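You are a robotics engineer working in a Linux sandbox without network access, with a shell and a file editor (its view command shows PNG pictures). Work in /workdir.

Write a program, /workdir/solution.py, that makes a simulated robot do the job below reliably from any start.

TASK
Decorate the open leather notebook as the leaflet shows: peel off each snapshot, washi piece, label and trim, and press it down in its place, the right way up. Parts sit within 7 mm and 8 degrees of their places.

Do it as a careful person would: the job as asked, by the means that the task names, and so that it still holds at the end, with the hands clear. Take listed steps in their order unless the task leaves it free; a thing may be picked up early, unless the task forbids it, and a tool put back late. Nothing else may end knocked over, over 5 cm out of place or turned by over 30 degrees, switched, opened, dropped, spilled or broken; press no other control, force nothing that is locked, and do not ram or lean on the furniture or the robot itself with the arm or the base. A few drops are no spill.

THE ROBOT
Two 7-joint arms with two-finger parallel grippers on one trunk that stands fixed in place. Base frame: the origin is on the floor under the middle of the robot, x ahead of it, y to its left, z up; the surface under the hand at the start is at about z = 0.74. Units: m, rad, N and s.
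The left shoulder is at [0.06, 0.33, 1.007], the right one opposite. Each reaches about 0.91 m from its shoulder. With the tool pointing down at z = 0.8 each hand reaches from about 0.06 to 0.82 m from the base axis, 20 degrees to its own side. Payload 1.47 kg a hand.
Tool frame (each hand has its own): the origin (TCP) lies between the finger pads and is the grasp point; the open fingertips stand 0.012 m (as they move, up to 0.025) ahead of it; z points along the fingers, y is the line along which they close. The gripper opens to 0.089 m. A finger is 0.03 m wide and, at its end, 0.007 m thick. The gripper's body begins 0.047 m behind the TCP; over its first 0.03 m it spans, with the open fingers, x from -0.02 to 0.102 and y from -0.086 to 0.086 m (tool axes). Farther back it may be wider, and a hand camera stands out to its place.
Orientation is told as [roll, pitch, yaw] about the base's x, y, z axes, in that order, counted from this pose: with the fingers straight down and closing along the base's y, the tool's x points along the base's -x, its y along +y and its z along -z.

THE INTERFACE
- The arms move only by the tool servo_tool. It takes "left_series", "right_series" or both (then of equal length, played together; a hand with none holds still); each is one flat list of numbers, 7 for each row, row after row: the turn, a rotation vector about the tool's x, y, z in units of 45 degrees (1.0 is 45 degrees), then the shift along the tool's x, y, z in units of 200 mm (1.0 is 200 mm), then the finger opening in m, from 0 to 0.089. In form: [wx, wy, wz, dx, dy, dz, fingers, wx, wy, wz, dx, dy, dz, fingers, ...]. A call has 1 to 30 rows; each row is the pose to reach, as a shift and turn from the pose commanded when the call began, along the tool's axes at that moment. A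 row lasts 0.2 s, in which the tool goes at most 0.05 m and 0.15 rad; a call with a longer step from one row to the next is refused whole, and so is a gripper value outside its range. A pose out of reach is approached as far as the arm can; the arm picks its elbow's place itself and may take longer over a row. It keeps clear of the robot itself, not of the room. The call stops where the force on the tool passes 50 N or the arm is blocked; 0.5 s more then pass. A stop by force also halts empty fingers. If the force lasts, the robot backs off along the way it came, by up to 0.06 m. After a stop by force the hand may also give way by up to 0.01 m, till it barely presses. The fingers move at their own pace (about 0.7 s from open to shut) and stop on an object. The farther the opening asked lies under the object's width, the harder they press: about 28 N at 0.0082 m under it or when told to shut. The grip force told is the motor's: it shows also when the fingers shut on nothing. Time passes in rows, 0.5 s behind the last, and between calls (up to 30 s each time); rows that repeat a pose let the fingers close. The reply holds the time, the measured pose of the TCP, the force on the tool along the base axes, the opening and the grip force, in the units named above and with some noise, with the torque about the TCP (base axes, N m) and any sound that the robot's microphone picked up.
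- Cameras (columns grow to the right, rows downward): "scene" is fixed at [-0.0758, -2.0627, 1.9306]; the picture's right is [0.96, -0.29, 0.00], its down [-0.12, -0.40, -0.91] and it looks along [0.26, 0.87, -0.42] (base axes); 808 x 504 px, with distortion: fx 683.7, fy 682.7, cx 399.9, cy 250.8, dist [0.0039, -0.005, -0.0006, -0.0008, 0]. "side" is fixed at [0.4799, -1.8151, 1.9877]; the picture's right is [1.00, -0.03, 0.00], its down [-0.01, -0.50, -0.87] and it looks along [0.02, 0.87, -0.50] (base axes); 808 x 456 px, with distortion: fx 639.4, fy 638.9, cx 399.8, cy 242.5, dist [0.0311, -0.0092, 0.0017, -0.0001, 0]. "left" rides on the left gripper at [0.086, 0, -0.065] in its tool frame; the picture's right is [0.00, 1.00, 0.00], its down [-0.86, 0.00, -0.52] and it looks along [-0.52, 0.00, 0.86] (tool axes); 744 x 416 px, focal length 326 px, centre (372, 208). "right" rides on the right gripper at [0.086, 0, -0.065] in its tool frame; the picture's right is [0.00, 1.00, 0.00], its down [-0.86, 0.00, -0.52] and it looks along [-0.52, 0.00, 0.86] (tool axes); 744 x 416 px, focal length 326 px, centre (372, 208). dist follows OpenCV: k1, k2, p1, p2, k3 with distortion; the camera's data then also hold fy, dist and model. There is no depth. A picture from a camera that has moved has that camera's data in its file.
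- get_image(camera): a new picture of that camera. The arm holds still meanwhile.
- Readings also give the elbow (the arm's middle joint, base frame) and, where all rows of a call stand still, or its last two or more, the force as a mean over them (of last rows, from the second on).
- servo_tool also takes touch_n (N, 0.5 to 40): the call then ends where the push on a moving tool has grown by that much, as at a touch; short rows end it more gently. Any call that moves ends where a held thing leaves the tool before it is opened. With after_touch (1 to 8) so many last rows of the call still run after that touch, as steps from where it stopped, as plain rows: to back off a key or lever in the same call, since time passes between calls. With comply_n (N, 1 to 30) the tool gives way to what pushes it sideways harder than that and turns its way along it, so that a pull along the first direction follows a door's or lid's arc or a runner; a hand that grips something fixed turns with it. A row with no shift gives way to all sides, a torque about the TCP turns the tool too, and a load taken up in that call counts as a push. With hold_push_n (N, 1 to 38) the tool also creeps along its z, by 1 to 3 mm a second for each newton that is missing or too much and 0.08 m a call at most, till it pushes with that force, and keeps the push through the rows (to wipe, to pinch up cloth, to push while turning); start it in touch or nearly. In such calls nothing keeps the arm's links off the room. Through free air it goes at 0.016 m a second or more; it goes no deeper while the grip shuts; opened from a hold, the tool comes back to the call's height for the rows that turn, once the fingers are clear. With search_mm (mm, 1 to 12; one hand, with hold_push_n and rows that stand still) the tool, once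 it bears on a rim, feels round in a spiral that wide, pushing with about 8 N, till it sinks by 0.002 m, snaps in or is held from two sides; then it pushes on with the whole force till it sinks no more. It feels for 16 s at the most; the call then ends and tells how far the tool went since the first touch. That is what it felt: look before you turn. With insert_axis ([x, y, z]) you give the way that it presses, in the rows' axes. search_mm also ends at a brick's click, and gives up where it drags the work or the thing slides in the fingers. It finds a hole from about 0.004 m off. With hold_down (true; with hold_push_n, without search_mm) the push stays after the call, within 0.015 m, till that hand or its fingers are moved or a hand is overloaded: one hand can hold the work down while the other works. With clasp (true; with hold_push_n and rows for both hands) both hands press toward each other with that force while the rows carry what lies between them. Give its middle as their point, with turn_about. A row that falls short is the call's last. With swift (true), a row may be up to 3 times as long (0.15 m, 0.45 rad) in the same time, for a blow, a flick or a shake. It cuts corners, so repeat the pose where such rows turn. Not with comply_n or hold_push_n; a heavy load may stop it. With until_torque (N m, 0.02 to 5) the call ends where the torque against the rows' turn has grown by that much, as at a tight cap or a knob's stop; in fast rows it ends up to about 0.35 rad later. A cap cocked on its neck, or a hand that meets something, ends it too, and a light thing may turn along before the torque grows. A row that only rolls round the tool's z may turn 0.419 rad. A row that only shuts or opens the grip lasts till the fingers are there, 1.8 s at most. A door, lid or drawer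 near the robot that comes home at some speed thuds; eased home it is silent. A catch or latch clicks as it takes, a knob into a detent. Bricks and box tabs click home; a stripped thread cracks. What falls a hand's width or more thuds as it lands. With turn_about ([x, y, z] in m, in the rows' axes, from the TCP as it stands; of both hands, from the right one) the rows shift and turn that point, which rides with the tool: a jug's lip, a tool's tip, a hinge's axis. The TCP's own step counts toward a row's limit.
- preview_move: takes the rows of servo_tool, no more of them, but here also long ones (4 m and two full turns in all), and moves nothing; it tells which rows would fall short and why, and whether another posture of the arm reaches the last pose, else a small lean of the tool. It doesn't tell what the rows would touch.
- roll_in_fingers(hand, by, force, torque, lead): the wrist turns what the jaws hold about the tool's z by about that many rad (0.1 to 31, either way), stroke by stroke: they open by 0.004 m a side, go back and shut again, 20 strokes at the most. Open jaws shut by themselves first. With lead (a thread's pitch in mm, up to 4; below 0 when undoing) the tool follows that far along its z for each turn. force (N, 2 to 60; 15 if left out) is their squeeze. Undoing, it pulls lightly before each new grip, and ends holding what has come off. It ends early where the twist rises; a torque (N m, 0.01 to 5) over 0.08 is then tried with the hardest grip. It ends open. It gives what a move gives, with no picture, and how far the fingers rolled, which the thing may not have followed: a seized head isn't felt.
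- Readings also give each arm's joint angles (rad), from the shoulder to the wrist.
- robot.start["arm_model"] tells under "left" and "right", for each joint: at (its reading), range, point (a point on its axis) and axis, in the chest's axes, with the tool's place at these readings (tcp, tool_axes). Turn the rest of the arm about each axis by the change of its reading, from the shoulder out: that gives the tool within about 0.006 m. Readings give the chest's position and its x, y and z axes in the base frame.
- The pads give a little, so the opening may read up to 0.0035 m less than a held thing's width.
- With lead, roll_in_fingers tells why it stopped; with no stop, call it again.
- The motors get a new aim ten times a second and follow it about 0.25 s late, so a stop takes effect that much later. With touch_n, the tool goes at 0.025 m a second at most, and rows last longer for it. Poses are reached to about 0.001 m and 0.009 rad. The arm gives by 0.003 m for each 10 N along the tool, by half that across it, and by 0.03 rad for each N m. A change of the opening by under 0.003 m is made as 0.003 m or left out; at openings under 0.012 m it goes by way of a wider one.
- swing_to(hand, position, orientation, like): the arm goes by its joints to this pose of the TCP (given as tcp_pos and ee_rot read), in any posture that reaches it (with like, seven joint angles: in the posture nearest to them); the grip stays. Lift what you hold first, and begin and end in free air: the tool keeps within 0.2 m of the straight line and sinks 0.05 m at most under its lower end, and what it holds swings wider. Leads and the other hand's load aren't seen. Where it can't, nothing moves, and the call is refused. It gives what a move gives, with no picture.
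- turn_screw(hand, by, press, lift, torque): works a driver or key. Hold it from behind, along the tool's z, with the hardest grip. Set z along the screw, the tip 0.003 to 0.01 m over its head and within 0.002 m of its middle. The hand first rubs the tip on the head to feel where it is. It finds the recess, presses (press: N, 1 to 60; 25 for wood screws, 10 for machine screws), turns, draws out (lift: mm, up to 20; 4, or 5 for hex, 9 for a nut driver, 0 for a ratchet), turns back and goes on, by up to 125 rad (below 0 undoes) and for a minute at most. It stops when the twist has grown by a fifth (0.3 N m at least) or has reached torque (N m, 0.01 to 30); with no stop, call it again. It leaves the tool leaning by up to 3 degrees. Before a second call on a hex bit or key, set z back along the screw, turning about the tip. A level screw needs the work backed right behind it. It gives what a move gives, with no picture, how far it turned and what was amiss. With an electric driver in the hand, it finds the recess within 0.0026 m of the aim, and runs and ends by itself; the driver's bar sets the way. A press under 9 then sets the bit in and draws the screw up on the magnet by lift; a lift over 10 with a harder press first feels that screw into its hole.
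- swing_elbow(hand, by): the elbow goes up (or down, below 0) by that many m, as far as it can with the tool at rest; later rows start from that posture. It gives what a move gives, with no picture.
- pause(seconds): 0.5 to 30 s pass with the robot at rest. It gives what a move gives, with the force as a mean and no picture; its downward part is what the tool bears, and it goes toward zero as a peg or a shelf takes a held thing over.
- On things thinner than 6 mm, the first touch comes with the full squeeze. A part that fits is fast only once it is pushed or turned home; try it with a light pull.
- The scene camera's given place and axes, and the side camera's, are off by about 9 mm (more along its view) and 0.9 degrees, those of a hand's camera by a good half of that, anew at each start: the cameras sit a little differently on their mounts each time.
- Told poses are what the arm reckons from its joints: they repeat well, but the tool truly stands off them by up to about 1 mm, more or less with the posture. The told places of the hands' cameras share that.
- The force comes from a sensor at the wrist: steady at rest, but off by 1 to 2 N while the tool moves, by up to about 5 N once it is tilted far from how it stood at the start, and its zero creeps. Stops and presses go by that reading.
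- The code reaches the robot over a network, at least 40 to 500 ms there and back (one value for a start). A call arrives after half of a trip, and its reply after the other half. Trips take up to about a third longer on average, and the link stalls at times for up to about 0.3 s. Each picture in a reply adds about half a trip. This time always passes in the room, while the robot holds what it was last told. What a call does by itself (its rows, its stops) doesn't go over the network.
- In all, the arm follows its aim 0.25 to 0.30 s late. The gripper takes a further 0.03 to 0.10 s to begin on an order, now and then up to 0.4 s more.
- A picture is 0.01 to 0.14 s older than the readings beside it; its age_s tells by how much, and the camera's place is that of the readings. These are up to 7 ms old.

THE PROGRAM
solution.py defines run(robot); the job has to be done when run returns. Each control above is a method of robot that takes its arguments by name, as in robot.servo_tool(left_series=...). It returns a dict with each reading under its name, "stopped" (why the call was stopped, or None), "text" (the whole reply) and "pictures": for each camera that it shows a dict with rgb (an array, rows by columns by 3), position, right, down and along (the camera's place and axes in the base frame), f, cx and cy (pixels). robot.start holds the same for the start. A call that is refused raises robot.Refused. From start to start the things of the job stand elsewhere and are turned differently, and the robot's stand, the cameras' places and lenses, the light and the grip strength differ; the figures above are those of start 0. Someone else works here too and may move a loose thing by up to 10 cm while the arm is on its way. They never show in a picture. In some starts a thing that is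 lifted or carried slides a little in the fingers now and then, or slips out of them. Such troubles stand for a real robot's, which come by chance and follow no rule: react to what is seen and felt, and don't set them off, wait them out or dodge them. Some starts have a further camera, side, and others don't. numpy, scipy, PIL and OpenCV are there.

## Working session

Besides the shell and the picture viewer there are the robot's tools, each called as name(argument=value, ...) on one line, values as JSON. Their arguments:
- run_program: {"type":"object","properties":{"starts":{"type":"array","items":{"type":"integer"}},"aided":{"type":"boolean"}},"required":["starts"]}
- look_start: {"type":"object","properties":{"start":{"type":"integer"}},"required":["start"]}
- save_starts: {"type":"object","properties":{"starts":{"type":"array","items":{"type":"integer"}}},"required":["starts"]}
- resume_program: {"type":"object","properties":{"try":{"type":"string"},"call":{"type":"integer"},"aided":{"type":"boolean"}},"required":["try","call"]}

Start 0 reads:
time_s: 0.0
left_tcp_pos: [0.4425, 0.1352, 1.0004]
left_ee_rot: [0.0, 0.0, 0.0]
left_force: [0.0, 0.0, 0.0]
left_ft_torque: [0.0, 0.0, 0.0]
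left_grip_width: 0.0888
left_gripper_force: 0.1
left_joint angles: [0.702, -0.159, -0.216, 2.112, -0.037, 1.185, -2.641]
left_elbow: [0.0709, 0.3358, 1.3041]
right_tcp_pos: [0.4163, -0.2021, 1.0465]
right_ee_rot: [0.0, -0.002, 0.0]
right_force: [0.0, 0.0, 0.0]
right_ft_torque: [0.0, 0.0, 0.0]
right_grip_width: 0.0888
right_gripper_force: 0.0
right_joint angles: [1.407, -0.565, -0.829, 2.136, -0.412, 1.421, -2.416]
right_elbow: [0.0779, -0.462, 1.273]
chest position: [-0.0, -0.0001, 1.0071]
chest axes: [[1.0, 0.0004, 0.0], [-0.0004, 1.0, 0.0], [0.0, 0.0, 1.0]]
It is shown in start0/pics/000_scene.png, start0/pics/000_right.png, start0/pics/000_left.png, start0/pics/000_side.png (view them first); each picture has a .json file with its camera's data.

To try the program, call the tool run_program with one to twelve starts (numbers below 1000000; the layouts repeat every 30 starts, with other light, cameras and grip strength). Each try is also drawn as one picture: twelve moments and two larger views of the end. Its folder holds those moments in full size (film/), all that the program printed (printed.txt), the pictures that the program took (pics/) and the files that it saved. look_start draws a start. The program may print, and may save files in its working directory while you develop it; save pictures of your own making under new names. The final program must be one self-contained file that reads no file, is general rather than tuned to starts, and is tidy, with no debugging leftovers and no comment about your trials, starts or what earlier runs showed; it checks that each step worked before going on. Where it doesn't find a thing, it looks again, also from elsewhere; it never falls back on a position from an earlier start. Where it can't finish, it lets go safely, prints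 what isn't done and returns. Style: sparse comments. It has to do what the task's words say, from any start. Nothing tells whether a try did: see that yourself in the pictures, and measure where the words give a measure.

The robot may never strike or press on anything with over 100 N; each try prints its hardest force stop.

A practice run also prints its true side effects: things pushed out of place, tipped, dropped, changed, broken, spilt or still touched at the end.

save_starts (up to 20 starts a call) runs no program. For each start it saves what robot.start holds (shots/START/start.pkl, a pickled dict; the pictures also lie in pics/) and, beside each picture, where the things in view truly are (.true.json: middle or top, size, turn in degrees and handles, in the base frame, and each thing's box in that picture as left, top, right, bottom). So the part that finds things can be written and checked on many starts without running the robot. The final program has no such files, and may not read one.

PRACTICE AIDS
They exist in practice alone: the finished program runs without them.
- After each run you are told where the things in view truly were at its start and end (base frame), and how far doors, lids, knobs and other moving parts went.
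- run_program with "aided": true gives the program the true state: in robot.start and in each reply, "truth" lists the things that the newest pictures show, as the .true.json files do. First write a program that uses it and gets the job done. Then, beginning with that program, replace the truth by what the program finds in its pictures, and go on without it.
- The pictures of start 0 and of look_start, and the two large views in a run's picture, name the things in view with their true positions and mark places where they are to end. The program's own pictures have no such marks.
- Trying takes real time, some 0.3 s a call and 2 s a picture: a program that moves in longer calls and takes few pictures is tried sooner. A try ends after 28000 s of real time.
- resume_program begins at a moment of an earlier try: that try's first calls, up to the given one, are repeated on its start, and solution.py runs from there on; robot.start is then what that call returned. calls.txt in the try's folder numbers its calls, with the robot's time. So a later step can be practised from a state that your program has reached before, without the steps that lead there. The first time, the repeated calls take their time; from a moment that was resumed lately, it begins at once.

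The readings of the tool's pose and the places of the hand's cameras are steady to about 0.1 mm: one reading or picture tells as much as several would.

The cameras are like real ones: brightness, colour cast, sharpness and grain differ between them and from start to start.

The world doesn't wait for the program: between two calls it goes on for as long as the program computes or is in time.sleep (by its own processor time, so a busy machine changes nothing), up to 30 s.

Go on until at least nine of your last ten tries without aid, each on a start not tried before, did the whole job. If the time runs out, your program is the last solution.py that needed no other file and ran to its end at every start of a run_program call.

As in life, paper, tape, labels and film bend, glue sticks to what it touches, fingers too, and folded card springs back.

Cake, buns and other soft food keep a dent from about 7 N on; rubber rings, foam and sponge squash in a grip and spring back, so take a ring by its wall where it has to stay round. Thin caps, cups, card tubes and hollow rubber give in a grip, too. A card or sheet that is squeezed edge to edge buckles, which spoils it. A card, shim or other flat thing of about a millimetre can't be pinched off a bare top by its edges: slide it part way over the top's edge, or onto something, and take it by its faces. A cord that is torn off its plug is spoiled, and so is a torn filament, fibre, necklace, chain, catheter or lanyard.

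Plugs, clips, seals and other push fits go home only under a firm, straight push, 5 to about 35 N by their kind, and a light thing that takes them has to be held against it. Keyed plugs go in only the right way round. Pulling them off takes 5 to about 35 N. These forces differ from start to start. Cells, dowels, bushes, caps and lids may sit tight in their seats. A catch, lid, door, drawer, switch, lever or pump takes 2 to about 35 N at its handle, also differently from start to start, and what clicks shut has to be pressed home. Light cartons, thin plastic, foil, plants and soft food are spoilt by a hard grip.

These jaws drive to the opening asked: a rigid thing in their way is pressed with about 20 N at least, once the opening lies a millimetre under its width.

```bash
cd /workdir; ls -laR . | head -50; cat start0/pics/*.json; nproc; free -g; python3 -c "import cv2, scipy, numpy; print(cv2.__version__, scipy.__version__, numpy.__version__)"
```

```text
.:
total 16
drwxr-xr-x  4 agent agent 4096 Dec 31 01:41 .
drwxr-xr-x 22 root  root  4096 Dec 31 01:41 ..
drwxr-xr-x  2 agent agent 4096 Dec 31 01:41 pics
drwxr-xr-x  3 agent agent 4096 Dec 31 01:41 start0

./pics:
total 8
drwxr-xr-x 2 agent agent 4096 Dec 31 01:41 .
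drwxr-xr-x 4 agent agent 4096 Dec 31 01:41 ..

./start0:
total 12
drwxr-xr-x 3 agent agent 4096 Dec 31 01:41 .
drwxr-xr-x 4 agent agent 4096 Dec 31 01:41 ..
drwxr-xr-x 2 agent agent 4096 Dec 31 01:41 pics

./start0/pics:
total 1776
drwxr-xr-x 2 agent agent   4096 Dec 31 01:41 .
drwxr-xr-x 3 agent agent   4096 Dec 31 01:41 ..
-rw-r--r-- 1 agent agent    193 Jan  1  1970 000_left.json
-rw-r--r-- 1 agent agent 396608 Jan  1  1970 000_left.png
-rw-r--r-- 1 agent agent    196 Jan  1  1970 000_right.json
-rw-r--r-- 1 agent agent 387253 Jan  1  1970 000_right.png
-rw-r--r-- 1 agent agent    279 Jan  1  1970 000_scene.json
-rw-r--r-- 1 agent agent 514261 Jan  1  1970 000_scene.png
-rw-r--r-- 1 agent agent    278 Jan  1  1970 000_side.json
-rw-r--r-- 1 agent agent 490341 Jan  1  1970 000_side.png
{"position": [0.356, 0.1347, 1.0664], "right": [-0.0009, 1.0, 0.0003], "down": [0.8563, 0.0005, 0.5166], "along": [0.5166, 0.0007, -0.8563], "f": 326.1, "cx": 372.0, "cy": 208.0, "age_s": 0.03}{"position": [0.3288, -0.2025, 1.1107], "right": [-0.0003, 1.0, 0.001], "down": [0.8557, -0.0003, 0.5175], "along": [0.5175, 0.0011, -0.8557], "f": 326.1, "cx": 372.0, "cy": 208.0, "age_s": 0.024}{"position": [-0.0758, -2.0627, 1.9306], "right": [0.9584, -0.2855, 0.0], "down": [-0.1188, -0.3988, -0.9093], "along": [0.2596, 0.8715, -0.4161], "f": 683.7, "cx": 399.9, "cy": 250.8, "fy": 682.7, "dist": [0.0039, -0.005, -0.0006, -0.0008, 0], "model": "radial", "age_s": 0.044}{"position": [0.4799, -1.8151, 1.9877], "right": [0.9997, -0.0264, 0.0], "down": [-0.0131, -0.4966, -0.8679], "along": [0.0229, 0.8676, -0.4967], "f": 639.4, "cx": 399.8, "cy": 242.5, "fy": 638.9, "dist": [0.0311, -0.0092, 0.0017, -0.0001, 0], "model": "radial", "age_s": 0.026}2
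               total        used        free      shared  buff/cache   available
Mem:               3           0           3           0           0           3
Swap:              0           0           0
4.12.0 1.16.1 2.3.5
```

View /workdir/start0/pics/000_scene.png

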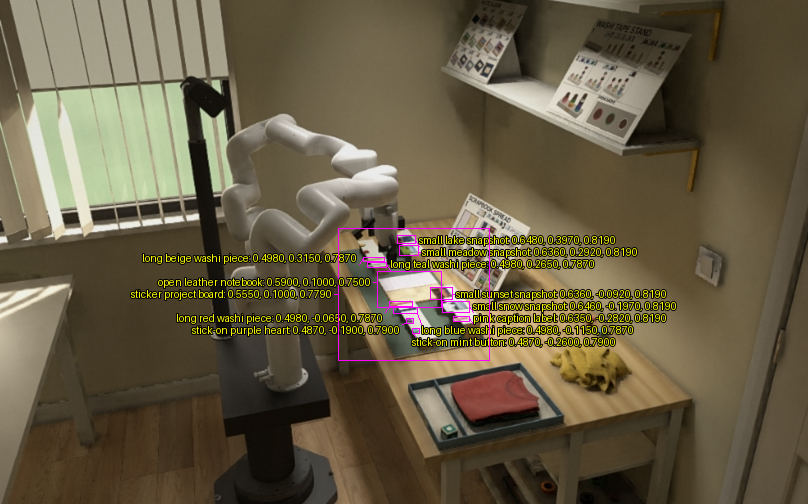

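View /workdir/start0/pics/000_right.png

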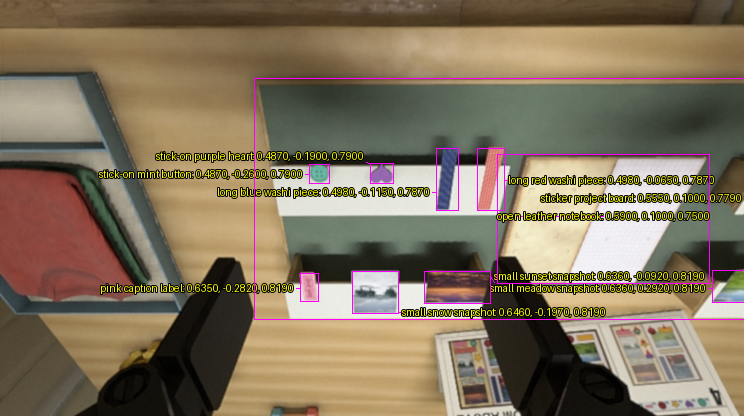

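View /workdir/start0/pics/000_left.png

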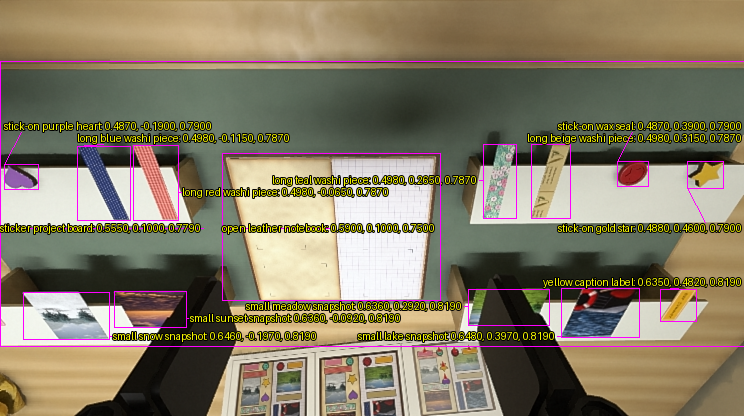

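View /workdir/start0/pics/000_side.png

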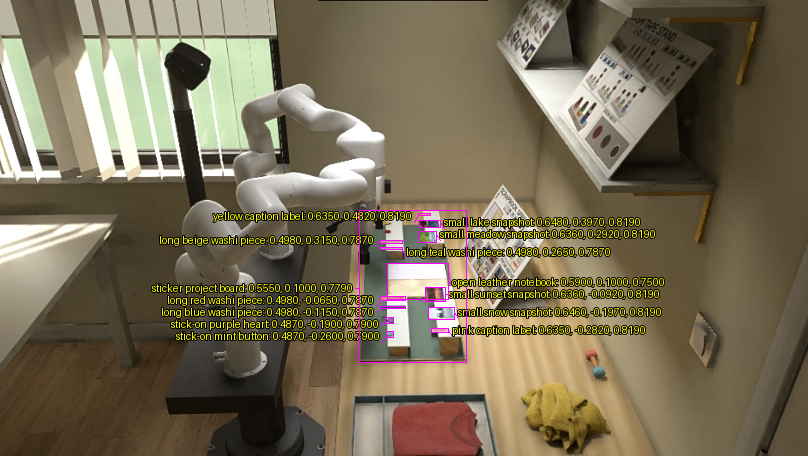

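save_starts(starts=[0,1,2,3,4,5,6,7,8,9,10,11,12,13,14])

```text
shots/0: start.pkl, pics/000_scene.true.json, pics/000_right.true.json, pics/000_left.true.json, pics/000_side.true.json
shots/1: start.pkl, pics/000_scene.true.json, pics/000_right.true.json, pics/000_left.true.json, pics/000_side.true.json
shots/2: start.pkl, pics/000_scene.true.json, pics/000_right.true.json, pics/000_left.true.json, pics/000_side.true.json
shots/3: start.pkl, pics/000_scene.true.json, pics/000_right.true.json, pics/000_left.true.json, pics/000_side.true.json
shots/4: start.pkl, pics/000_scene.true.json, pics/000_right.true.json, pics/000_left.true.json, pics/000_side.true.json
shots/5: start.pkl, pics/000_scene.true.json, pics/000_right.true.json, pics/000_left.true.json, pics/000_side.true.json
shots/6: start.pkl, pics/000_scene.true.json, pics/000_right.true.json, pics/000_left.true.json, pics/000_side.true.json
shots/7: start.pkl, pics/000_scene.true.json, pics/000_right.true.json, pics/000_left.true.json, pics/000_side.true.json
shots/8: start.pkl, pics/000_scene.true.json, pics/000_right.true.json, pics/000_left.true.json, pics/000_side.true.json
shots/9: start.pkl, pics/000_scene.true.json, pics/000_right.true.json, pics/000_left.true.json, pics/000_side.true.json
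shots/10: start.pkl, pics/000_scene.true.json, pics/000_right.true.json, pics/000_left.true.json, pics/000_side.true.json
shots/11: start.pkl, pics/000_scene.true.json, pics/000_right.true.json, pics/000_left.true.json, pics/000_side.true.json
shots/12: start.pkl, pics/000_scene.true.json, pics/000_right.true.json, pics/000_left.true.json, pics/000_side.true.json
shots/13: start.pkl, pics/000_scene.true.json, pics/000_right.true.json, pics/000_left.true.json, pics/000_side.true.json
shots/14: start.pkl, pics/000_scene.true.json, pics/000_right.true.json, pics/000_left.true.json, pics/000_side.true.json
```

look_start(start=1)

```text
time_s: 0.0
left_tcp_pos: [0.431, 0.1688, 1.0164]
left_ee_rot: [0.0, 0.0, 0.002]
left_force: [0.0, 0.0, 0.0]
left_ft_torque: [0.0, 0.0, 0.0]
left_grip_width: 0.0889
left_gripper_force: 0.0
left_joint angles: [0.686, -0.253, -0.248, 2.154, -0.065, 1.234, -2.674]
left_elbow: [0.049, 0.3549, 1.3029]
right_tcp_pos: [0.391, -0.2478, 1.0699]
right_ee_rot: [-0.005, -0.004, 0.005]
right_force: [0.0, 0.0, 0.0]
right_ft_torque: [0.0, 0.0, 0.0]
right_grip_width: 0.0889
right_gripper_force: 0.0
right_joint angles: [1.299, -0.712, -0.731, 2.166, -0.457, 1.552, -2.435]
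right_elbow: [0.05, -0.495, 1.2541]
chest position: [0.0, 0.0, 1.0069]
chest axes: [[1.0, 0.0004, 0.0], [-0.0004, 1.0, 0.0], [0.0, 0.0, 1.0]]
head pan, tilt: [0.089, 0.906]
pictures: runs/002_start1/pics/000_scene.png, runs/002_start1/pics/000_right.png, runs/002_start1/pics/000_left.png, runs/002_start1/pics/000_side.png
```

save_starts(starts=[15,16,17,18,19,20,21,22,23,24,25,26,27,28,29])

```text
shots/15: start.pkl, pics/000_scene.true.json, pics/000_right.true.json, pics/000_left.true.json, pics/000_side.true.json
shots/16: start.pkl, pics/000_scene.true.json, pics/000_right.true.json, pics/000_left.true.json, pics/000_side.true.json
shots/17: start.pkl, pics/000_scene.true.json, pics/000_right.true.json, pics/000_left.true.json, pics/000_side.true.json
shots/18: start.pkl, pics/000_scene.true.json, pics/000_right.true.json, pics/000_left.true.json, pics/000_side.true.json
shots/19: start.pkl, pics/000_scene.true.json, pics/000_right.true.json, pics/000_left.true.json, pics/000_side.true.json
shots/20: start.pkl, pics/000_scene.true.json, pics/000_right.true.json, pics/000_left.true.json, pics/000_side.true.json
shots/21: start.pkl, pics/000_scene.true.json, pics/000_right.true.json, pics/000_left.true.json, pics/000_side.true.json
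shots/22: start.pkl, pics/000_scene.true.json, pics/000_right.true.json, pics/000_left.true.json, pics/000_side.true.json
shots/23: start.pkl, pics/000_scene.true.json, pics/000_right.true.json, pics/000_left.true.json, pics/000_side.true.json
shots/24: start.pkl, pics/000_scene.true.json, pics/000_right.true.json, pics/000_left.true.json, pics/000_side.true.json
shots/25: start.pkl, pics/000_scene.true.json, pics/000_right.true.json, pics/000_left.true.json, pics/000_side.true.json
shots/26: start.pkl, pics/000_scene.true.json, pics/000_right.true.json, pics/000_left.true.json, pics/000_side.true.json
shots/27: start.pkl, pics/000_scene.true.json, pics/000_right.true.json, pics/000_left.true.json, pics/000_side.true.json
shots/28: start.pkl, pics/000_scene.true.json, pics/000_right.true.json, pics/000_left.true.json, pics/000_side.true.json
shots/29: start.pkl, pics/000_scene.true.json, pics/000_right.true.json, pics/000_left.true.json, pics/000_side.true.json
```

```bash
cd /workdir; ls shots/0 shots/0/pics; cat shots/0/pics/000_left.true.json; echo; python3 -c "
import pickle
s=pickle.load(open('shots/0/start.pkl','rb'))
for k,v in s.items():
    if k=='pictures':
        for c,p in v.items(): print(c,{a:(b if a!='rgb' else b.shape) for a,b in p.items()})
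    else: print(k,':',v)
"
```

```text
shots/0:
pics
start.pkl

shots/0/pics:
000_left.json
000_left.png
000_left.true.json
000_right.json
000_right.png
000_right.true.json
000_scene.json
000_scene.png
000_scene.true.json
000_side.json
000_side.png
000_side.true.json
{"time_s": 0.0, "things": [{"name": "small lake snapshot", "centre": [0.648, 0.397, 0.819], "size": [0.06, 0.08, 0.0], "yaw": -90.0, "tilt": 0, "foot_top_z": [0.819, 0.819], "box": [561, 288, 639, 337]}, {"name": "small meadow snapshot", "centre": [0.636, 0.292, 0.819], "size": [0.078, 0.056, 0.0], "yaw": -90.0, "tilt": 0, "foot_top_z": [0.819, 0.819], "box": [468, 289, 549, 325]}, {"name": "small sunset snapshot", "centre": [0.636, -0.092, 0.819], "size": [0.078, 0.056, 0.0], "yaw": -90.0, "tilt": 0, "foot_top_z": [0.819, 0.819], "box": [114, 291, 186, 327]}, {"name": "small snow snapshot", "centre": [0.646, -0.197, 0.819], "size": [0.058, 0.076, 0.0], "yaw": -90.0, "tilt": 0, "foot_top_z": [0.819, 0.819], "box": [23, 292, 109, 339]}, {"name": "long beige washi piece", "centre": [0.498, 0.315, 0.787], "size": [0.08, 0.016, 0.0], "yaw": 0.0, "tilt": 0, "foot_top_z": [0.787, 0.787], "box": [531, 144, 570, 218]}, {"name": "long teal washi piece", "centre": [0.498, 0.265, 0.787], "size": [0.08, 0.016, 0.0], "yaw": 0.0, "tilt": 0, "foot_top_z": [0.787, 0.787], "box": [483, 144, 516, 218]}, {"name": "long red washi piece", "centre": [0.498, -0.065, 0.787], "size": [0.08, 0.016, 0.0], "yaw": 0.0, "tilt": 0, "foot_top_z": [0.787, 0.787], "box": [133, 145, 178, 220]}, {"name": "long blue washi piece", "centre": [0.498, -0.115, 0.787], "size": [0.08, 0.016, 0.0], "yaw": 0.0, "tilt": 0, "foot_top_z": [0.787, 0.787], "box": [77, 146, 130, 220]}, {"name": "yellow caption label", "centre": [0.635, 0.482, 0.819], "size":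 [0.05, 0.018, 0.0], "yaw": 0.0, "tilt": 0, "foot_top_z": [0.819, 0.819], "box": [660, 289, 696, 321]}, {"name": "pink caption label", "centre": [0.635, -0.282, 0.819], "size": [0.05, 0.018, 0.0], "yaw": 0.0, "tilt": 0, "foot_top_z": [0.819, 0.819]}, {"name": "stick-on wax seal", "centre": [0.487, 0.39, 0.79], "size": [0.025, 0.025, 0.005], "yaw": -90.0, "tilt": 0, "foot_top_z": [0.787, 0.792], "box": [617, 161, 648, 186]}, {"name": "stick-on gold star", "centre": [0.488, 0.46, 0.79], "size": [0.027, 0.026, 0.005], "yaw": -90.0, "tilt": 0, "foot_top_z": [0.787, 0.792], "box": [687, 161, 723, 188]}, {"name": "stick-on purple heart", "centre": [0.487, -0.19, 0.79], "size": [0.026, 0.023, 0.005], "yaw": -90.0, "tilt": 0, "foot_top_z": [0.787, 0.792], "box": [4, 164, 38, 189]}, {"name": "stick-on mint button", "centre": [0.487, -0.26, 0.79], "size": [0.022, 0.022, 0.005], "yaw": -90.0, "tilt": 0, "foot_top_z": [0.787, 0.792]}, {"name": "sticker project board", "centre": [0.555, 0.1, 0.779], "size": [0.86, 0.32, 0.079], "yaw": -90.0, "tilt": 0, "foot_top_z": [0.74, 0.819], "box": [0, 61, 744, 346]}, {"name": "open leather notebook", "centre": [0.59, 0.1, 0.75], "size": [0.228, 0.216, 0.006], "yaw": -90.0, "tilt": 0, "foot_top_z": [0.747, 0.753], "box": [222, 153, 440, 300]}]}
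stopped : None
text : time_s: 0.0
left_tcp_pos: [0.4425, 0.1352, 1.0004]
left_ee_rot: [0.0, 0.0, 0.0]
left_force: [0.0, 0.0, 0.0]
left_ft_torque: [0.0, 0.0, 0.0]
left_grip_width: 0.0888
left_gripper_force: 0.1
left_joint angles: [0.702, -0.159, -0.216, 2.112, -0.037, 1.185, -2.641]
left_elbow: [0.0709, 0.3358, 1.3041]
right_tcp_pos: [0.4163, -0.2021, 1.0465]
right_ee_rot: [0.0, -0.002, 0.0]
right_force: [0.0, 0.0, 0.0]
right_ft_torque: [0.0, 0.0, 0.0]
right_grip_width: 0.0888
right_gripper_force: 0.0
right_joint angles: [1.407, -0.565, -0.829, 2.136, -0.412, 1.421, -2.416]
right_elbow: [0.0779, -0.462, 1.273]
chest position: [-0.0, -0.0001, 1.0071]
chest axes: [[1.0, 0.0004, 0.0], [-0.0004, 1.0, 0.0], [0.0, 0.0, 1.0]]
time_s : 0.0
left_tcp_pos : [0.4425, 0.1352, 1.0004]
left_ee_rot : [0.0, 0.0, 0.0]
left_force : [0.0, 0.0, 0.0]
left_ft_torque : [0.0, 0.0, 0.0]
left_grip_width : 0.0888
left_gripper_force : 0.1
left_joint angles : [0.702, -0.159, -0.216, 2.112, -0.037, 1.185, -2.641]
left_elbow : [0.0709, 0.3358, 1.3041]
right_tcp_pos : [0.4163, -0.2021, 1.0465]
right_ee_rot : [0.0, -0.002, 0.0]
right_force : [0.0, 0.0, 0.0]
right_ft_torque : [0.0, 0.0, 0.0]
right_grip_width : 0.0888
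right_gripper_force : 0.0
right_joint angles : [1.407, -0.565, -0.829, 2.136, -0.412, 1.421, -2.416]
right_elbow : [0.0779, -0.462, 1.273]
chest position : [-0.0, -0.0001, 1.0071]
chest axes : [[1.0, 0.0004, 0.0], [-0.0004, 1.0, 0.0], [0.0, 0.0, 1.0]]
scene {'position': array([-0.0758, -2.0627,  1.9306]), 'right': array([ 0.9584, -0.2855,  0.    ]), 'down': array([-0.1188, -0.3988, -0.9093]), 'along': array([ 0.2596,  0.8715, -0.4161]), 'f': 683.7, 'cx': 399.9, 'cy': 250.8, 'fy': 682.7, 'dist': array([ 0.0039, -0.005 , -0.0006, -0.0008,  0.    ]), 'model': 'radial', 'age_s': 0.044, 'rgb': (504, 808, 3)}
right {'position': array([ 0.3288, -0.2025,  1.1107]), 'right': array([-3.e-04,  1.e+00,  1.e-03]), 'down': array([ 8.557e-01, -3.000e-04,  5.175e-01]), 'along': array([ 0.5175,  0.0011, -0.8557]), 'f': 326.1, 'cx': 372.0, 'cy': 208.0, 'age_s': 0.024, 'rgb': (416, 744, 3)}
left {'position': array([0.356 , 0.1347, 1.0664]), 'right': array([-9.e-04,  1.e+00,  3.e-04]), 'down': array([8.563e-01, 5.000e-04, 5.166e-01]), 'along': array([ 5.166e-01,  7.000e-04, -8.563e-01]), 'f': 326.1, 'cx': 372.0, 'cy': 208.0, 'age_s': 0.03, 'rgb': (416, 744, 3)}
side {'position': array([ 0.4799, -1.8151,  1.9877]), 'right': array([ 0.9997, -0.0264,  0.    ]), 'down': array([-0.0131, -0.4966, -0.8679]), 'along': array([ 0.0229,  0.8676, -0.4967]), 'f': 639.4, 'cx': 399.8, 'cy': 242.5, 'fy': 638.9, 'dist': array([ 0.0311, -0.0092,  0.0017, -0.0001,  0.    ]), 'model': 'radial', 'age_s': 0.026, 'rgb': (456, 808, 3)}
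arm_model : {'left': {'at': [0.7011, -0.15813, -0.21607, 2.11185, -0.03648, 1.18438, -2.64016], 'range': [[-3.05433, 3.05433], [-2.02458, 2.05949], [-3.05433, 3.05433], [-0.05236, 3.15905], [-3.05433, 3.05433], [-1.65806, 3.10669], [-3.05433, 3.05433]], 'point': [[0.06, 0.33, 0.0], [0.06, 0.33, 0.0], [0.0248, 0.3597, 0.2893], [0.0707, 0.3357, 0.2974], [0.3759, 0.1717, 0.2401], [0.3759, 0.1717, 0.2401], [0.4425, 0.1351, 0.1431]], 'axis': [[0.0, 0.0, -1.0], [0.645, 0.7642, 0.0], [0.1203, -0.1015, -0.9875], [0.4682, 0.883, -0.0337], [-0.8123, 0.4452, 0.3768], [0.4806, 0.8769, 0.0001], [-0.0002, 0.0, 1.0]], 'slides': [False, False, False, False, False, False, False], 'tcp': [0.4426, 0.1351, -0.0067], 'tool_axes': [[-1.0, 0.0, -0.0002], [0.0, 1.0, 0.0], [0.0002, 0.0, -1.0]]}, 'right': {'at': [1.40586, -0.56496, -0.82868, 2.13698, -0.4112, 1.4214, -2.41536], 'range': [[-3.05433, 3.05433], [-2.02458, 2.05949], [-3.05433, 3.05433], [-0.05236, 3.15905], [-3.05433, 3.05433], [-1.65806, 3.10669], [-3.05433, 3.05433]], 'point': [[0.06, -0.33, 0.0], [0.06, -0.33, 0.0], [0.0342, -0.4847, 0.2475], [0.0773, -0.4615, 0.2665], [0.3591, -0.2529, 0.2862], [0.3591, -0.2529, 0.2862], [0.4161, -0.2024, 0.1893]], 'axis': [[0.0, 0.0, 1.0], [-0.9864, 0.1642, 0.0], [-0.0879, -0.5281, 0.8446], [-0.5645, 0.725, 0.3946], [0.7399, 0.6564, -0.1476], [-0.6637, 0.748, -0.0008], [0.0014, 0.0002, -1.0]], 'slides': [False, False, False, False, False, False, False], 'tcp': [0.4163, -0.2024, 0.0395], 'tool_axes': [[-1.0, 0.0005, -0.0014], [0.0005, 1.0, 0.0002], [0.0014, 0.0002, -1.0]]}}
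```

```bash
cd /workdir; mkdir -p tools view; cat > tools/truth.py <<'E'
import json,glob,sys
def truth(s):
    d={}
    for f in glob.glob(f'/workdir/shots/{s}/pics/*.true.json'):
        for t in json.load(open(f))['things']: d[t['name']]=t
    return d
if __name__=='__main__':
    for s in map(int,sys.argv[1:]):
        d=truth(s); print('START',s)
        for n,t in sorted(d.items(),key=lambda a:(round(a[1]['centre'][2],2),a[1]['centre'][1])): print('  ',n,t['centre'],t['size'],t['yaw'],t['tilt'])
E
python3 tools/truth.py 1 2 3 4
python3 - <<'E'
import sys; sys.path.insert(0,'/workdir/tools')
from truth import truth
import collections,pickle
c=collections.Counter()
for s in range(30):
    d=truth(s)
    st=pickle.load(open(f'/workdir/shots/{s}/start.pkl','rb'))
    for n in d: c[n]+=1
    b=d['sticker project board'];nb=[v for k,v in d.items() if 'notebook' in k][0]
    print(s,len(d),b['centre'],b['size'],b['yaw'],nb['centre'],nb['size'],nb['yaw'],list(st['pictures']),st['left_tcp_pos'],st['right_tcp_pos'],st['chest position'])
print(c)
E
```

```text
START 1
   open leather notebook [0.54, 0.1, 0.75] [0.228, 0.216, 0.006] -90.0 0
   sticker project board [0.505, 0.1, 0.779] [0.86, 0.32, 0.079] -90.0 0
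   stick-on mint button [0.437, -0.26, 0.79] [0.022, 0.022, 0.005] -90.0 0
   stick-on purple heart [0.437, -0.19, 0.79] [0.026, 0.023, 0.005] -90.0 0
   long blue washi piece [0.448, -0.115, 0.787] [0.08, 0.016, 0.0] 0.0 0
   long red washi piece [0.448, -0.065, 0.787] [0.08, 0.016, 0.0] 0.0 0
   long teal washi piece [0.448, 0.265, 0.787] [0.08, 0.016, 0.0] 0.0 0
   long beige washi piece [0.448, 0.315, 0.787] [0.08, 0.016, 0.0] 0.0 0
   stick-on wax seal [0.437, 0.39, 0.79] [0.025, 0.025, 0.005] -90.0 0
   stick-on gold star [0.438, 0.46, 0.79] [0.027, 0.026, 0.005] -90.0 0
   pink caption label [0.585, -0.282, 0.819] [0.05, 0.018, 0.0] 0.0 0
   small snow snapshot [0.596, -0.197, 0.819] [0.058, 0.076, 0.0] -90.0 0
   small sunset snapshot [0.586, -0.092, 0.819] [0.078, 0.056, 0.0] -90.0 0
   small meadow snapshot [0.586, 0.292, 0.819] [0.078, 0.056, 0.0] -90.0 0
   small lake snapshot [0.598, 0.397, 0.819] [0.06, 0.08, 0.0] -90.0 0
   yellow caption label [0.585, 0.482, 0.819] [0.05, 0.018, 0.0] 0.0 0
START 2
   open leather notebook [0.59, 0.05, 0.75] [0.228, 0.216, 0.006] -90.0 0
   sticker project board [0.555, 0.05, 0.779] [0.86, 0.32, 0.079] -90.0 0
   stick-on mint button [0.487, -0.31, 0.79] [0.022, 0.022, 0.005] -90.0 0
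   stick-on purple heart [0.487, -0.24, 0.79] [0.026, 0.023, 0.005] -90.0 0
   long blue washi piece [0.498, -0.165, 0.787] [0.08, 0.016, 0.0] 0.0 0
   long red washi piece [0.498, -0.115, 0.787] [0.08, 0.016, 0.0] 0.0 0
   long teal washi piece [0.498, 0.215, 0.787] [0.08, 0.016, 0.0] 0.0 0
   long beige washi piece [0.498, 0.265, 0.787] [0.08, 0.016, 0.0] 0.0 0
   stick-on wax seal [0.487, 0.34, 0.79] [0.025, 0.025, 0.005] -90.0 0
   stick-on gold star [0.488, 0.41, 0.79] [0.027, 0.026, 0.005] -90.0 0
   pink caption label [0.635, -0.332, 0.819] [0.05, 0.018, 0.0] 0.0 0
   small snow snapshot [0.646, -0.247, 0.819] [0.058, 0.076, 0.0] -90.0 0
   small sunset snapshot [0.636, -0.142, 0.819] [0.078, 0.056, 0.0] -90.0 0
   small meadow snapshot [0.636, 0.242, 0.819] [0.078, 0.056, 0.0] -90.0 0
   small lake snapshot [0.648, 0.347, 0.819] [0.06, 0.08, 0.0] -90.0 0
   yellow caption label [0.635, 0.432, 0.819] [0.05, 0.018, 0.0] 0.0 0
START 3
   open leather notebook [0.54, 0.05, 0.75] [0.228, 0.216, 0.006] -90.0 0
   sticker project board [0.505, 0.05, 0.779] [0.86, 0.32, 0.079] -90.0 0
   stick-on mint button [0.437, -0.31, 0.79] [0.022, 0.022, 0.005] -90.0 0
   stick-on purple heart [0.437, -0.24, 0.79] [0.026, 0.023, 0.005] -90.0 0
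   long blue washi piece [0.448, -0.165, 0.787] [0.08, 0.016, 0.0] 0.0 0
   long red washi piece [0.448, -0.115, 0.787] [0.08, 0.016, 0.0] 0.0 0
   long teal washi piece [0.448, 0.215, 0.787] [0.08, 0.016, 0.0] 0.0 0
   long beige washi piece [0.448, 0.265, 0.787] [0.08, 0.016, 0.0] 0.0 0
   stick-on wax seal [0.437, 0.34, 0.79] [0.025, 0.025, 0.005] -90.0 0
   stick-on gold star [0.438, 0.41, 0.79] [0.027, 0.026, 0.005] -90.0 0
   pink caption label [0.585, -0.332, 0.819] [0.05, 0.018, 0.0] 0.0 0
   small snow snapshot [0.596, -0.247, 0.819] [0.058, 0.076, 0.0] -90.0 0
   small sunset snapshot [0.586, -0.142, 0.819] [0.078, 0.056, 0.0] -90.0 0
   small meadow snapshot [0.586, 0.242, 0.819] [0.078, 0.056, 0.0] -90.0 0
   small lake snapshot [0.598, 0.347, 0.819] [0.06, 0.08, 0.0] -90.0 0
   yellow caption label [0.585, 0.432, 0.819] [0.05, 0.018, 0.0] 0.0 0
START 4
   open leather notebook [0.44, 0.1, 0.75] [0.228, 0.216, 0.006] -90.0 0
   sticker project board [0.405, 0.1, 0.779] [0.86, 0.32, 0.079] -90.0 0
   stick-on mint button [0.337, -0.26, 0.79] [0.022, 0.022, 0.005] -90.0 0
   stick-on purple heart [0.337, -0.19, 0.79] [0.026, 0.023, 0.005] -90.0 0
   long blue washi piece [0.348, -0.115, 0.787] [0.08, 0.016, 0.0] 0.0 0
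   long red washi piece [0.348, -0.065, 0.787] [0.08, 0.016, 0.0] 0.0 0
   long teal washi piece [0.348, 0.265, 0.787] [0.08, 0.016, 0.0] 0.0 0
   long beige washi piece [0.348, 0.315, 0.787] [0.08, 0.016, 0.0] 0.0 0
   stick-on wax seal [0.337, 0.39, 0.79] [0.025, 0.025, 0.005] -90.0 0
   stick-on gold star [0.338, 0.46, 0.79] [0.027, 0.026, 0.005] -90.0 0
   pink caption label [0.485, -0.282, 0.819] [0.05, 0.018, 0.0] 0.0 0
   small snow snapshot [0.496, -0.197, 0.819] [0.058, 0.076, 0.0] -90.0 0
   small sunset snapshot [0.486, -0.092, 0.819] [0.078, 0.056, 0.0] -90.0 0
   small meadow snapshot [0.486, 0.292, 0.819] [0.078, 0.056, 0.0] -90.0 0
   small lake snapshot [0.498, 0.397, 0.819] [0.06, 0.08, 0.0] -90.0 0
   yellow caption label [0.485, 0.482, 0.819] [0.05, 0.018, 0.0] 0.0 0
0 16 [0.555, 0.1, 0.779] [0.86, 0.32, 0.079] -90.0 [0.59, 0.1, 0.75] [0.228, 0.216, 0.006] -90.0 ['scene', 'right', 'left', 'side'] [0.4425, 0.1352, 1.0004] [0.4163, -0.2021, 1.0465] [-0.0, -0.0001, 1.0071]
1 16 [0.505, 0.1, 0.779] [0.86, 0.32, 0.079] -90.0 [0.54, 0.1, 0.75] [0.228, 0.216, 0.006] -90.0 ['scene', 'right', 'left', 'side'] [0.431, 0.1688, 1.0164] [0.391, -0.2478, 1.0699] [0.0, 0.0, 1.0069]
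2 16 [0.555, 0.05, 0.779] [0.86, 0.32, 0.079] -90.0 [0.59, 0.05, 0.75] [0.228, 0.216, 0.006] -90.0 ['scene', 'right', 'left', 'side'] [0.4459, 0.1235, 1.0599] [0.5663, -0.3316, 0.9974] [-0.0001, -0.0001, 1.0069]
3 16 [0.505, 0.05, 0.779] [0.86, 0.32, 0.079] -90.0 [0.54, 0.05, 0.75] [0.228, 0.216, 0.006] -90.0 ['scene', 'right', 'left', 'side'] [0.4478, 0.1182, 1.0418] [0.3942, -0.2433, 1.0912] [-0.0001, -0.0001, 1.007]
4 16 [0.405, 0.1, 0.779] [0.86, 0.32, 0.079] -90.0 [0.44, 0.1, 0.75] [0.228, 0.216, 0.006] -90.0 ['scene', 'right', 'left', 'side'] [0.363, 0.1481, 1.0866] [0.41, -0.2147, 1.0669] [-0.0001, 0.0, 1.007]
5 16 [0.505, -0.05, 0.779] [0.86, 0.32, 0.079] -90.0 [0.54, -0.05, 0.75] [0.228, 0.216, 0.006] -90.0 ['scene', 'right', 'left', 'side'] [0.4575, 0.0706, 0.9977] [0.4175, -0.3331, 1.0307] [-0.0001, 0.0001, 1.007]
6 16 [0.505, 0.1, 0.779] [0.86, 0.32, 0.079] -90.0 [0.54, 0.1, 0.75] [0.228, 0.216, 0.006] -90.0 ['scene', 'right', 'left', 'side'] [0.3701, 0.1284, 1.0843] [0.4376, -0.2544, 1.0623] [-0.0001, 0.0, 1.0072]
7 16 [0.405, 0.1, 0.779] [0.86, 0.32, 0.079] -90.0 [0.44, 0.1, 0.75] [0.228, 0.216, 0.006] -90.0 ['scene', 'right', 'left', 'side'] [0.4407, 0.141, 1.0206] [0.4094, -0.2162, 1.0746] [-0.0002, 0.0, 1.007]
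8 16 [0.455, 0.0, 0.779] [0.86, 0.32, 0.079] -90.0 [0.49, 0.0, 0.75] [0.228, 0.216, 0.006] -90.0 ['scene', 'right', 'left', 'side'] [0.4992, 0.0816, 1.0834] [0.3725, -0.2744, 1.091] [0.0001, -0.0, 1.0071]
9 16 [0.555, 0.15, 0.779] [0.86, 0.32, 0.079] -90.0 [0.59, 0.15, 0.75] [0.228, 0.216, 0.006] -90.0 ['scene', 'right', 'left', 'side'] [0.4125, 0.2101, 1.0786] [0.4188, -0.1972, 1.0422] [0.0001, -0.0, 1.0071]
10 16 [0.455, 0.1, 0.779] [0.86, 0.32, 0.079] -90.0 [0.49, 0.1, 0.75] [0.228, 0.216, 0.006] -90.0 ['scene', 'right', 'left', 'side'] [0.3693, 0.1294, 1.0838] [0.4039, -0.2258, 1.0721] [-0.0002, 0.0, 1.007]
11 16 [0.405, 0.0, 0.779] [0.86, 0.32, 0.079] -90.0 [0.44, 0.0, 0.75] [0.228, 0.216, 0.006] -90.0 ['scene', 'right', 'left', 'side'] [0.3892, 0.0421, 1.0913] [0.3747, -0.2716, 1.0892] [-0.0001, -0.0001, 1.007]
12 16 [0.505, 0.1, 0.779] [0.86, 0.32, 0.079] -90.0 [0.54, 0.1, 0.75] [0.228, 0.216, 0.006] -90.0 ['scene', 'right', 'left', 'side'] [0.442, 0.1381, 1.0142] [0.392, -0.2455, 1.0587] [0.0001, 0.0001, 1.007]
13 16 [0.405, 0.1, 0.779] [0.86, 0.32, 0.079] -90.0 [0.44, 0.1, 0.75] [0.228, 0.216, 0.006] -90.0 ['scene', 'right', 'left', 'side'] [0.4307, 0.1699, 1.0276] [0.4688, -0.2556, 1.0232] [0.0, 0.0, 1.007]
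14 16 [0.405, 0.0, 0.779] [0.86, 0.32, 0.079] -90.0 [0.44, 0.0, 0.75] [0.228, 0.216, 0.006] -90.0 ['scene', 'right', 'left', 'side'] [0.3879, 0.0534, 1.0528] [0.3957, -0.3349, 1.0612] [-0.0, -0.0002, 1.0068]
15 16 [0.455, 0.05, 0.779] [0.86, 0.32, 0.079] -90.0 [0.49, 0.05, 0.75] [0.228, 0.216, 0.006] -90.0 ['scene', 'right', 'left', 'side'] [0.4956, 0.0994, 1.0257] [0.4232, -0.3256, 1.0224] [0.0001, 0.0001, 1.0069]
16 16 [0.555, 0.1, 0.779] [0.86, 0.32, 0.079] -90.0 [0.59, 0.1, 0.75] [0.228, 0.216, 0.006] -90.0 ['scene', 'right', 'left', 'side'] [0.4513, 0.2059, 1.0079] [0.4208, -0.1924, 1.037] [-0.0002, 0.0, 1.0069]
17 16 [0.405, 0.05, 0.779] [0.86, 0.32, 0.079] -90.0 [0.44, 0.05, 0.75] [0.228, 0.216, 0.006] -90.0 ['scene', 'right', 'left', 'side'] [0.387, 0.0596, 1.0664] [0.4812, -0.3115, 1.0283] [-0.0, 0.0, 1.007]
18 16 [0.555, 0.0, 0.779] [0.86, 0.32, 0.079] -90.0 [0.59, 0.0, 0.75] [0.228, 0.216, 0.006] -90.0 ['scene', 'right', 'left', 'side'] [0.4612, 0.0362, 0.9926] [0.458, -0.2739, 1.0231] [0.0, -0.0002, 1.007]
19 16 [0.405, 0.1, 0.779] [0.86, 0.32, 0.079] -90.0 [0.44, 0.1, 0.75] [0.228, 0.216, 0.006] -90.0 ['scene', 'right', 'left', 'side'] [0.4264, 0.1807, 1.0424] [0.4677, -0.2973, 1.0066] [0.0, -0.0002, 1.007]
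20 16 [0.455, 0.1, 0.779] [0.86, 0.32, 0.079] -90.0 [0.49, 0.1, 0.75] [0.228, 0.216, 0.006] -90.0 ['scene', 'right', 'left', 'side'] [0.3688, 0.1321, 1.0909] [0.3934, -0.243, 1.0439] [-0.0001, -0.0001, 1.0071]
21 16 [0.405, -0.05, 0.779] [0.86, 0.32, 0.079] -90.0 [0.44, -0.05, 0.75] [0.228, 0.216, 0.006] -90.0 ['scene', 'right', 'left', 'side'] [0.4628, -0.003, 1.0671] [0.4227, -0.4817, 1.0293] [-0.0001, 0.0001, 1.0068]
22 16 [0.405, 0.1, 0.779] [0.86, 0.32, 0.079] -90.0 [0.44, 0.1, 0.75] [0.228, 0.216, 0.006] -90.0 ['scene', 'right', 'left', 'side'] [0.4522, 0.0987, 1.0438] [0.4192, -0.1965, 1.0598] [0.0001, -0.0001, 1.007]
23 16 [0.405, 0.1, 0.779] [0.86, 0.32, 0.079] -90.0 [0.44, 0.1, 0.75] [0.228, 0.216, 0.006] -90.0 ['scene', 'right', 'left', 'side'] [0.4312, 0.1682, 1.0689] [0.4195, -0.1953, 1.0274] [0.0002, -0.0001, 1.0071]
24 16 [0.455, -0.05, 0.779] [0.86, 0.32, 0.079] -90.0 [0.49, -0.05, 0.75] [0.228, 0.216, 0.006] -90.0 ['scene', 'right', 'left', 'side'] [0.4928, 0.0251, 1.0054] [0.4404, -0.3988, 1.0699] [0.0, 0.0002, 1.0072]
25 16 [0.455, 0.15, 0.779] [0.86, 0.32, 0.079] -90.0 [0.49, 0.15, 0.75] [0.228, 0.216, 0.006] -90.0 ['scene', 'right', 'left', 'side'] [0.441, 0.246, 1.0049] [0.441, -0.141, 1.0137] [0.0, 0.0001, 1.007]
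26 16 [0.555, 0.05, 0.779] [0.86, 0.32, 0.079] -90.0 [0.59, 0.05, 0.75] [0.228, 0.216, 0.006] -90.0 ['scene', 'right', 'left', 'side'] [0.4537, 0.0901, 1.006] [0.4026, -0.2283, 1.0784] [-0.0002, 0.0002, 1.007]
27 16 [0.455, 0.15, 0.779] [0.86, 0.32, 0.079] -90.0 [0.49, 0.15, 0.75] [0.228, 0.216, 0.006] -90.0 ['scene', 'right', 'left', 'side'] [0.408, 0.2177, 1.073] [0.4423, -0.138, 1.0189] [0.0003, -0.0001, 1.007]
28 16 [0.405, 0.1, 0.779] [0.86, 0.32, 0.079] -90.0 [0.44, 0.1, 0.75] [0.228, 0.216, 0.006] -90.0 ['scene', 'right', 'left', 'side'] [0.3721, 0.1219, 1.0748] [0.3869, -0.2551, 1.0908] [0.0, -0.0, 1.007]
29 16 [0.405, 0.1, 0.779] [0.86, 0.32, 0.079] -90.0 [0.44, 0.1, 0.75] [0.228, 0.216, 0.006] -90.0 ['scene', 'right', 'left', 'side'] [0.3811, 0.0913, 1.0886] [0.4781, -0.2509, 0.9946] [-0.0001, -0.0001, 1.0068]
Counter({'small lake snapshot': 30, 'small meadow snapshot': 30, 'small sunset snapshot': 30, 'small snow snapshot': 30, 'long beige washi piece': 30, 'long teal washi piece': 30, 'long red washi piece': 30, 'long blue washi piece': 30, 'yellow caption label': 30, 'pink caption label': 30, 'stick-on wax seal': 30, 'stick-on gold star': 30, 'stick-on purple heart': 30, 'stick-on mint button': 30, 'sticker project board': 30, 'open leather notebook': 30})
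```

```bash
cd /workdir; python3 - <<'E'
import cv2,numpy as np
ims=[]
for s in range(1,7):
    ims.append(cv2.imread(f'shots/{s}/pics/000_left.png'))
m=np.vstack([np.hstack(ims[i:i+2]) for i in range(0,6,2)])
cv2.imwrite('view/a.png',m)
E
```

```text
(no output)
```

View /workdir/view/a.png

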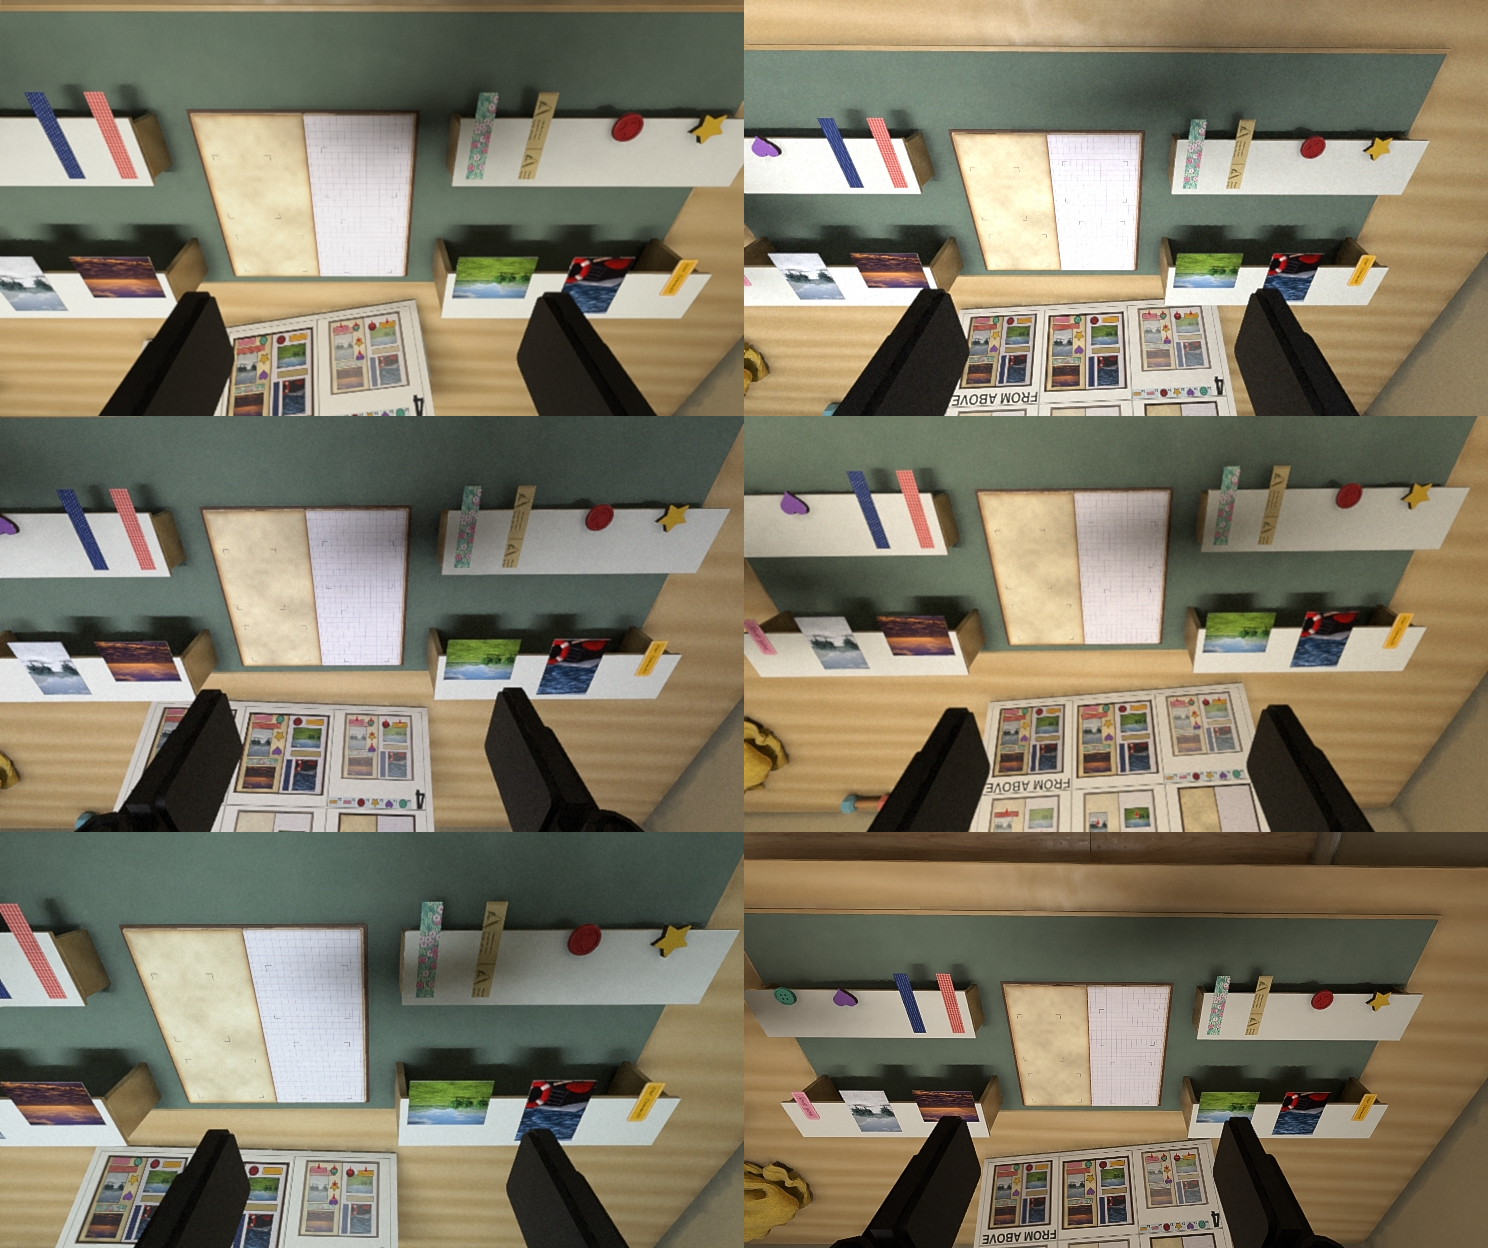

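```bash
cd /workdir; cat > tools/base.py <<'E'
import numpy as np, cv2, pickle
from scipy.spatial.transform import Rotation as Rot
R0=np.diag([-1.,1.,-1.])
def rot(axis,deg): return Rot.from_euler(axis,deg,degrees=True).as_matrix()
def pose_of(r,h): return np.array(r[h+'_tcp_pos'],float), Rot.from_euler('xyz',r[h+'_ee_rot']).as_matrix()@R0
def rpy(R): return Rot.from_matrix(R@R0.T).as_euler('xyz').tolist()
class Bot:
    def __init__(s,robot):
        s.robot=robot; s.r=robot.start; s.cmd={h:pose_of(s.r,h) for h in('left','right')}
        s.g={h:min(0.089,s.r[h+'_grip_width']) for h in s.cmd}; s.n=0
    def rows(s,h,way,step=0.04,astep=0.13):
        p,R=s.cmd[h]; g=s.g[h]; out=[]
        for w in way:
            p1=p if w[0] is None else np.array(w[0],float); R1=R if w[1] is None else w[1]
            g1=g if len(w)<3 or w[2] is None else w[2]
            rv=Rot.from_matrix(R.T@R1).as_rotvec()
            n=int(max(1,np.ceil(np.linalg.norm(p1-p)/step),np.ceil(np.linalg.norm(rv)/astep)))
            for k in range(1,n+1): out.append((p+(p1-p)*k/n,R@Rot.from_rotvec(rv*k/n).as_matrix(),g1))
            p,R,g=p1,R1,g1
        return out
    def series(s,h,rows):
        p0,Rr=s.cmd[h]; o=[]
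        for p,R,g in rows: o+=list(Rot.from_matrix(Rr.T@R).as_rotvec()/(np.pi/4))+list(Rr.T@(p-p0)/0.2)+[g]
        return [float(x) for x in o]
    def go(s,ways,step=0.04,astep=0.13,**kw):
        rows={h:s.rows(h,w,step,astep) for h,w in ways.items()}
        n=max(map(len,rows.values()))
        for h in rows: rows[h]+=[rows[h][-1]]*(n-len(rows[h]))
        for i in range(0,n,30):
            s.r=s.robot.servo_tool(**{h+'_series':s.series(h,rows[h][i:i+30]) for h in rows},**kw)
            for h in rows:
                p,R,g=rows[h][i:i+30][-1]; s.cmd[h]=(p,R); s.g[h]=g
                pm,Rm=pose_of(s.r,h)
                if s.r['stopped'] or 'hold_push_n' in kw or np.linalg.norm(pm-p)>0.006: s.cmd[h]=(pm,Rm)
            if s.r['stopped']: break
        return s.r
    def mv(s,h,p=None,R=None,g=None,**kw): return s.go({h:[(p,R,g)]},**kw)
    def swing(s,h,p,R,**kw):
        s.r=s.robot.swing_to(hand=h,position=[float(x) for x in p],orientation=rpy(R),**kw); s.cmd[h]=pose_of(s.r,h); return s.r
    def pic(s,c,name=None):
        r=s.robot.get_image(camera=c); s.last=r; P=r['pictures'][c]
        if name: pickle.dump({k:v for k,v in r.items()},open(name+'.pkl','wb'))
        return P
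    def say(s,h,tag=''):
        r=s.r; p,R=pose_of(r,h); pc,Rc=s.cmd[h]
        print(tag,h,'t',r['time_s'],'p',p.round(4),'err',((p-pc)*1e3).round(1),np.degrees(Rot.from_matrix(R@Rc.T).as_rotvec()).round(2),'F',r[h+'_force'],'g',r[h+'_grip_width'],r[h+'_gripper_force'],'q',r[h+'_joint angles'],'el',r[h+'_elbow'],'stop',r['stopped'])
E
cat > tools/mk.sh <<'E'
#!/bin/bash
cat /workdir/tools/base.py "$@" > /workdir/solution.py
E
chmod +x tools/mk.sh
mkdir -p exp; cat > exp/e1.py <<'E'
def run(robot):
    b=Bot(robot)
    print(robot.start.get('truth'))
    def cam_at(c,pitch,yaw=0):
        R=rot('z',yaw)@rot('y',-pitch)@R0
        return np.array(c)-R@np.array([0.086,0,-0.065]),R
    for c,pt in [((0.55,0.1,1.08),20),((0.60,0.1,1.03),35),((0.66,0.1,0.98),35),((0.66,0.1,1.06),45),((0.55,0.1,1.02),-30),((0.5,0.33,0.98),-10)]:
        p,R=cam_at(c,pt)
        r=b.mv('left',p,R); b.say('left')
        b.pic('left')
    print(r['text']); print(r.keys(), r['pictures'].keys())
E
tools/mk.sh exp/e1.py
```

```text
(no output)
```

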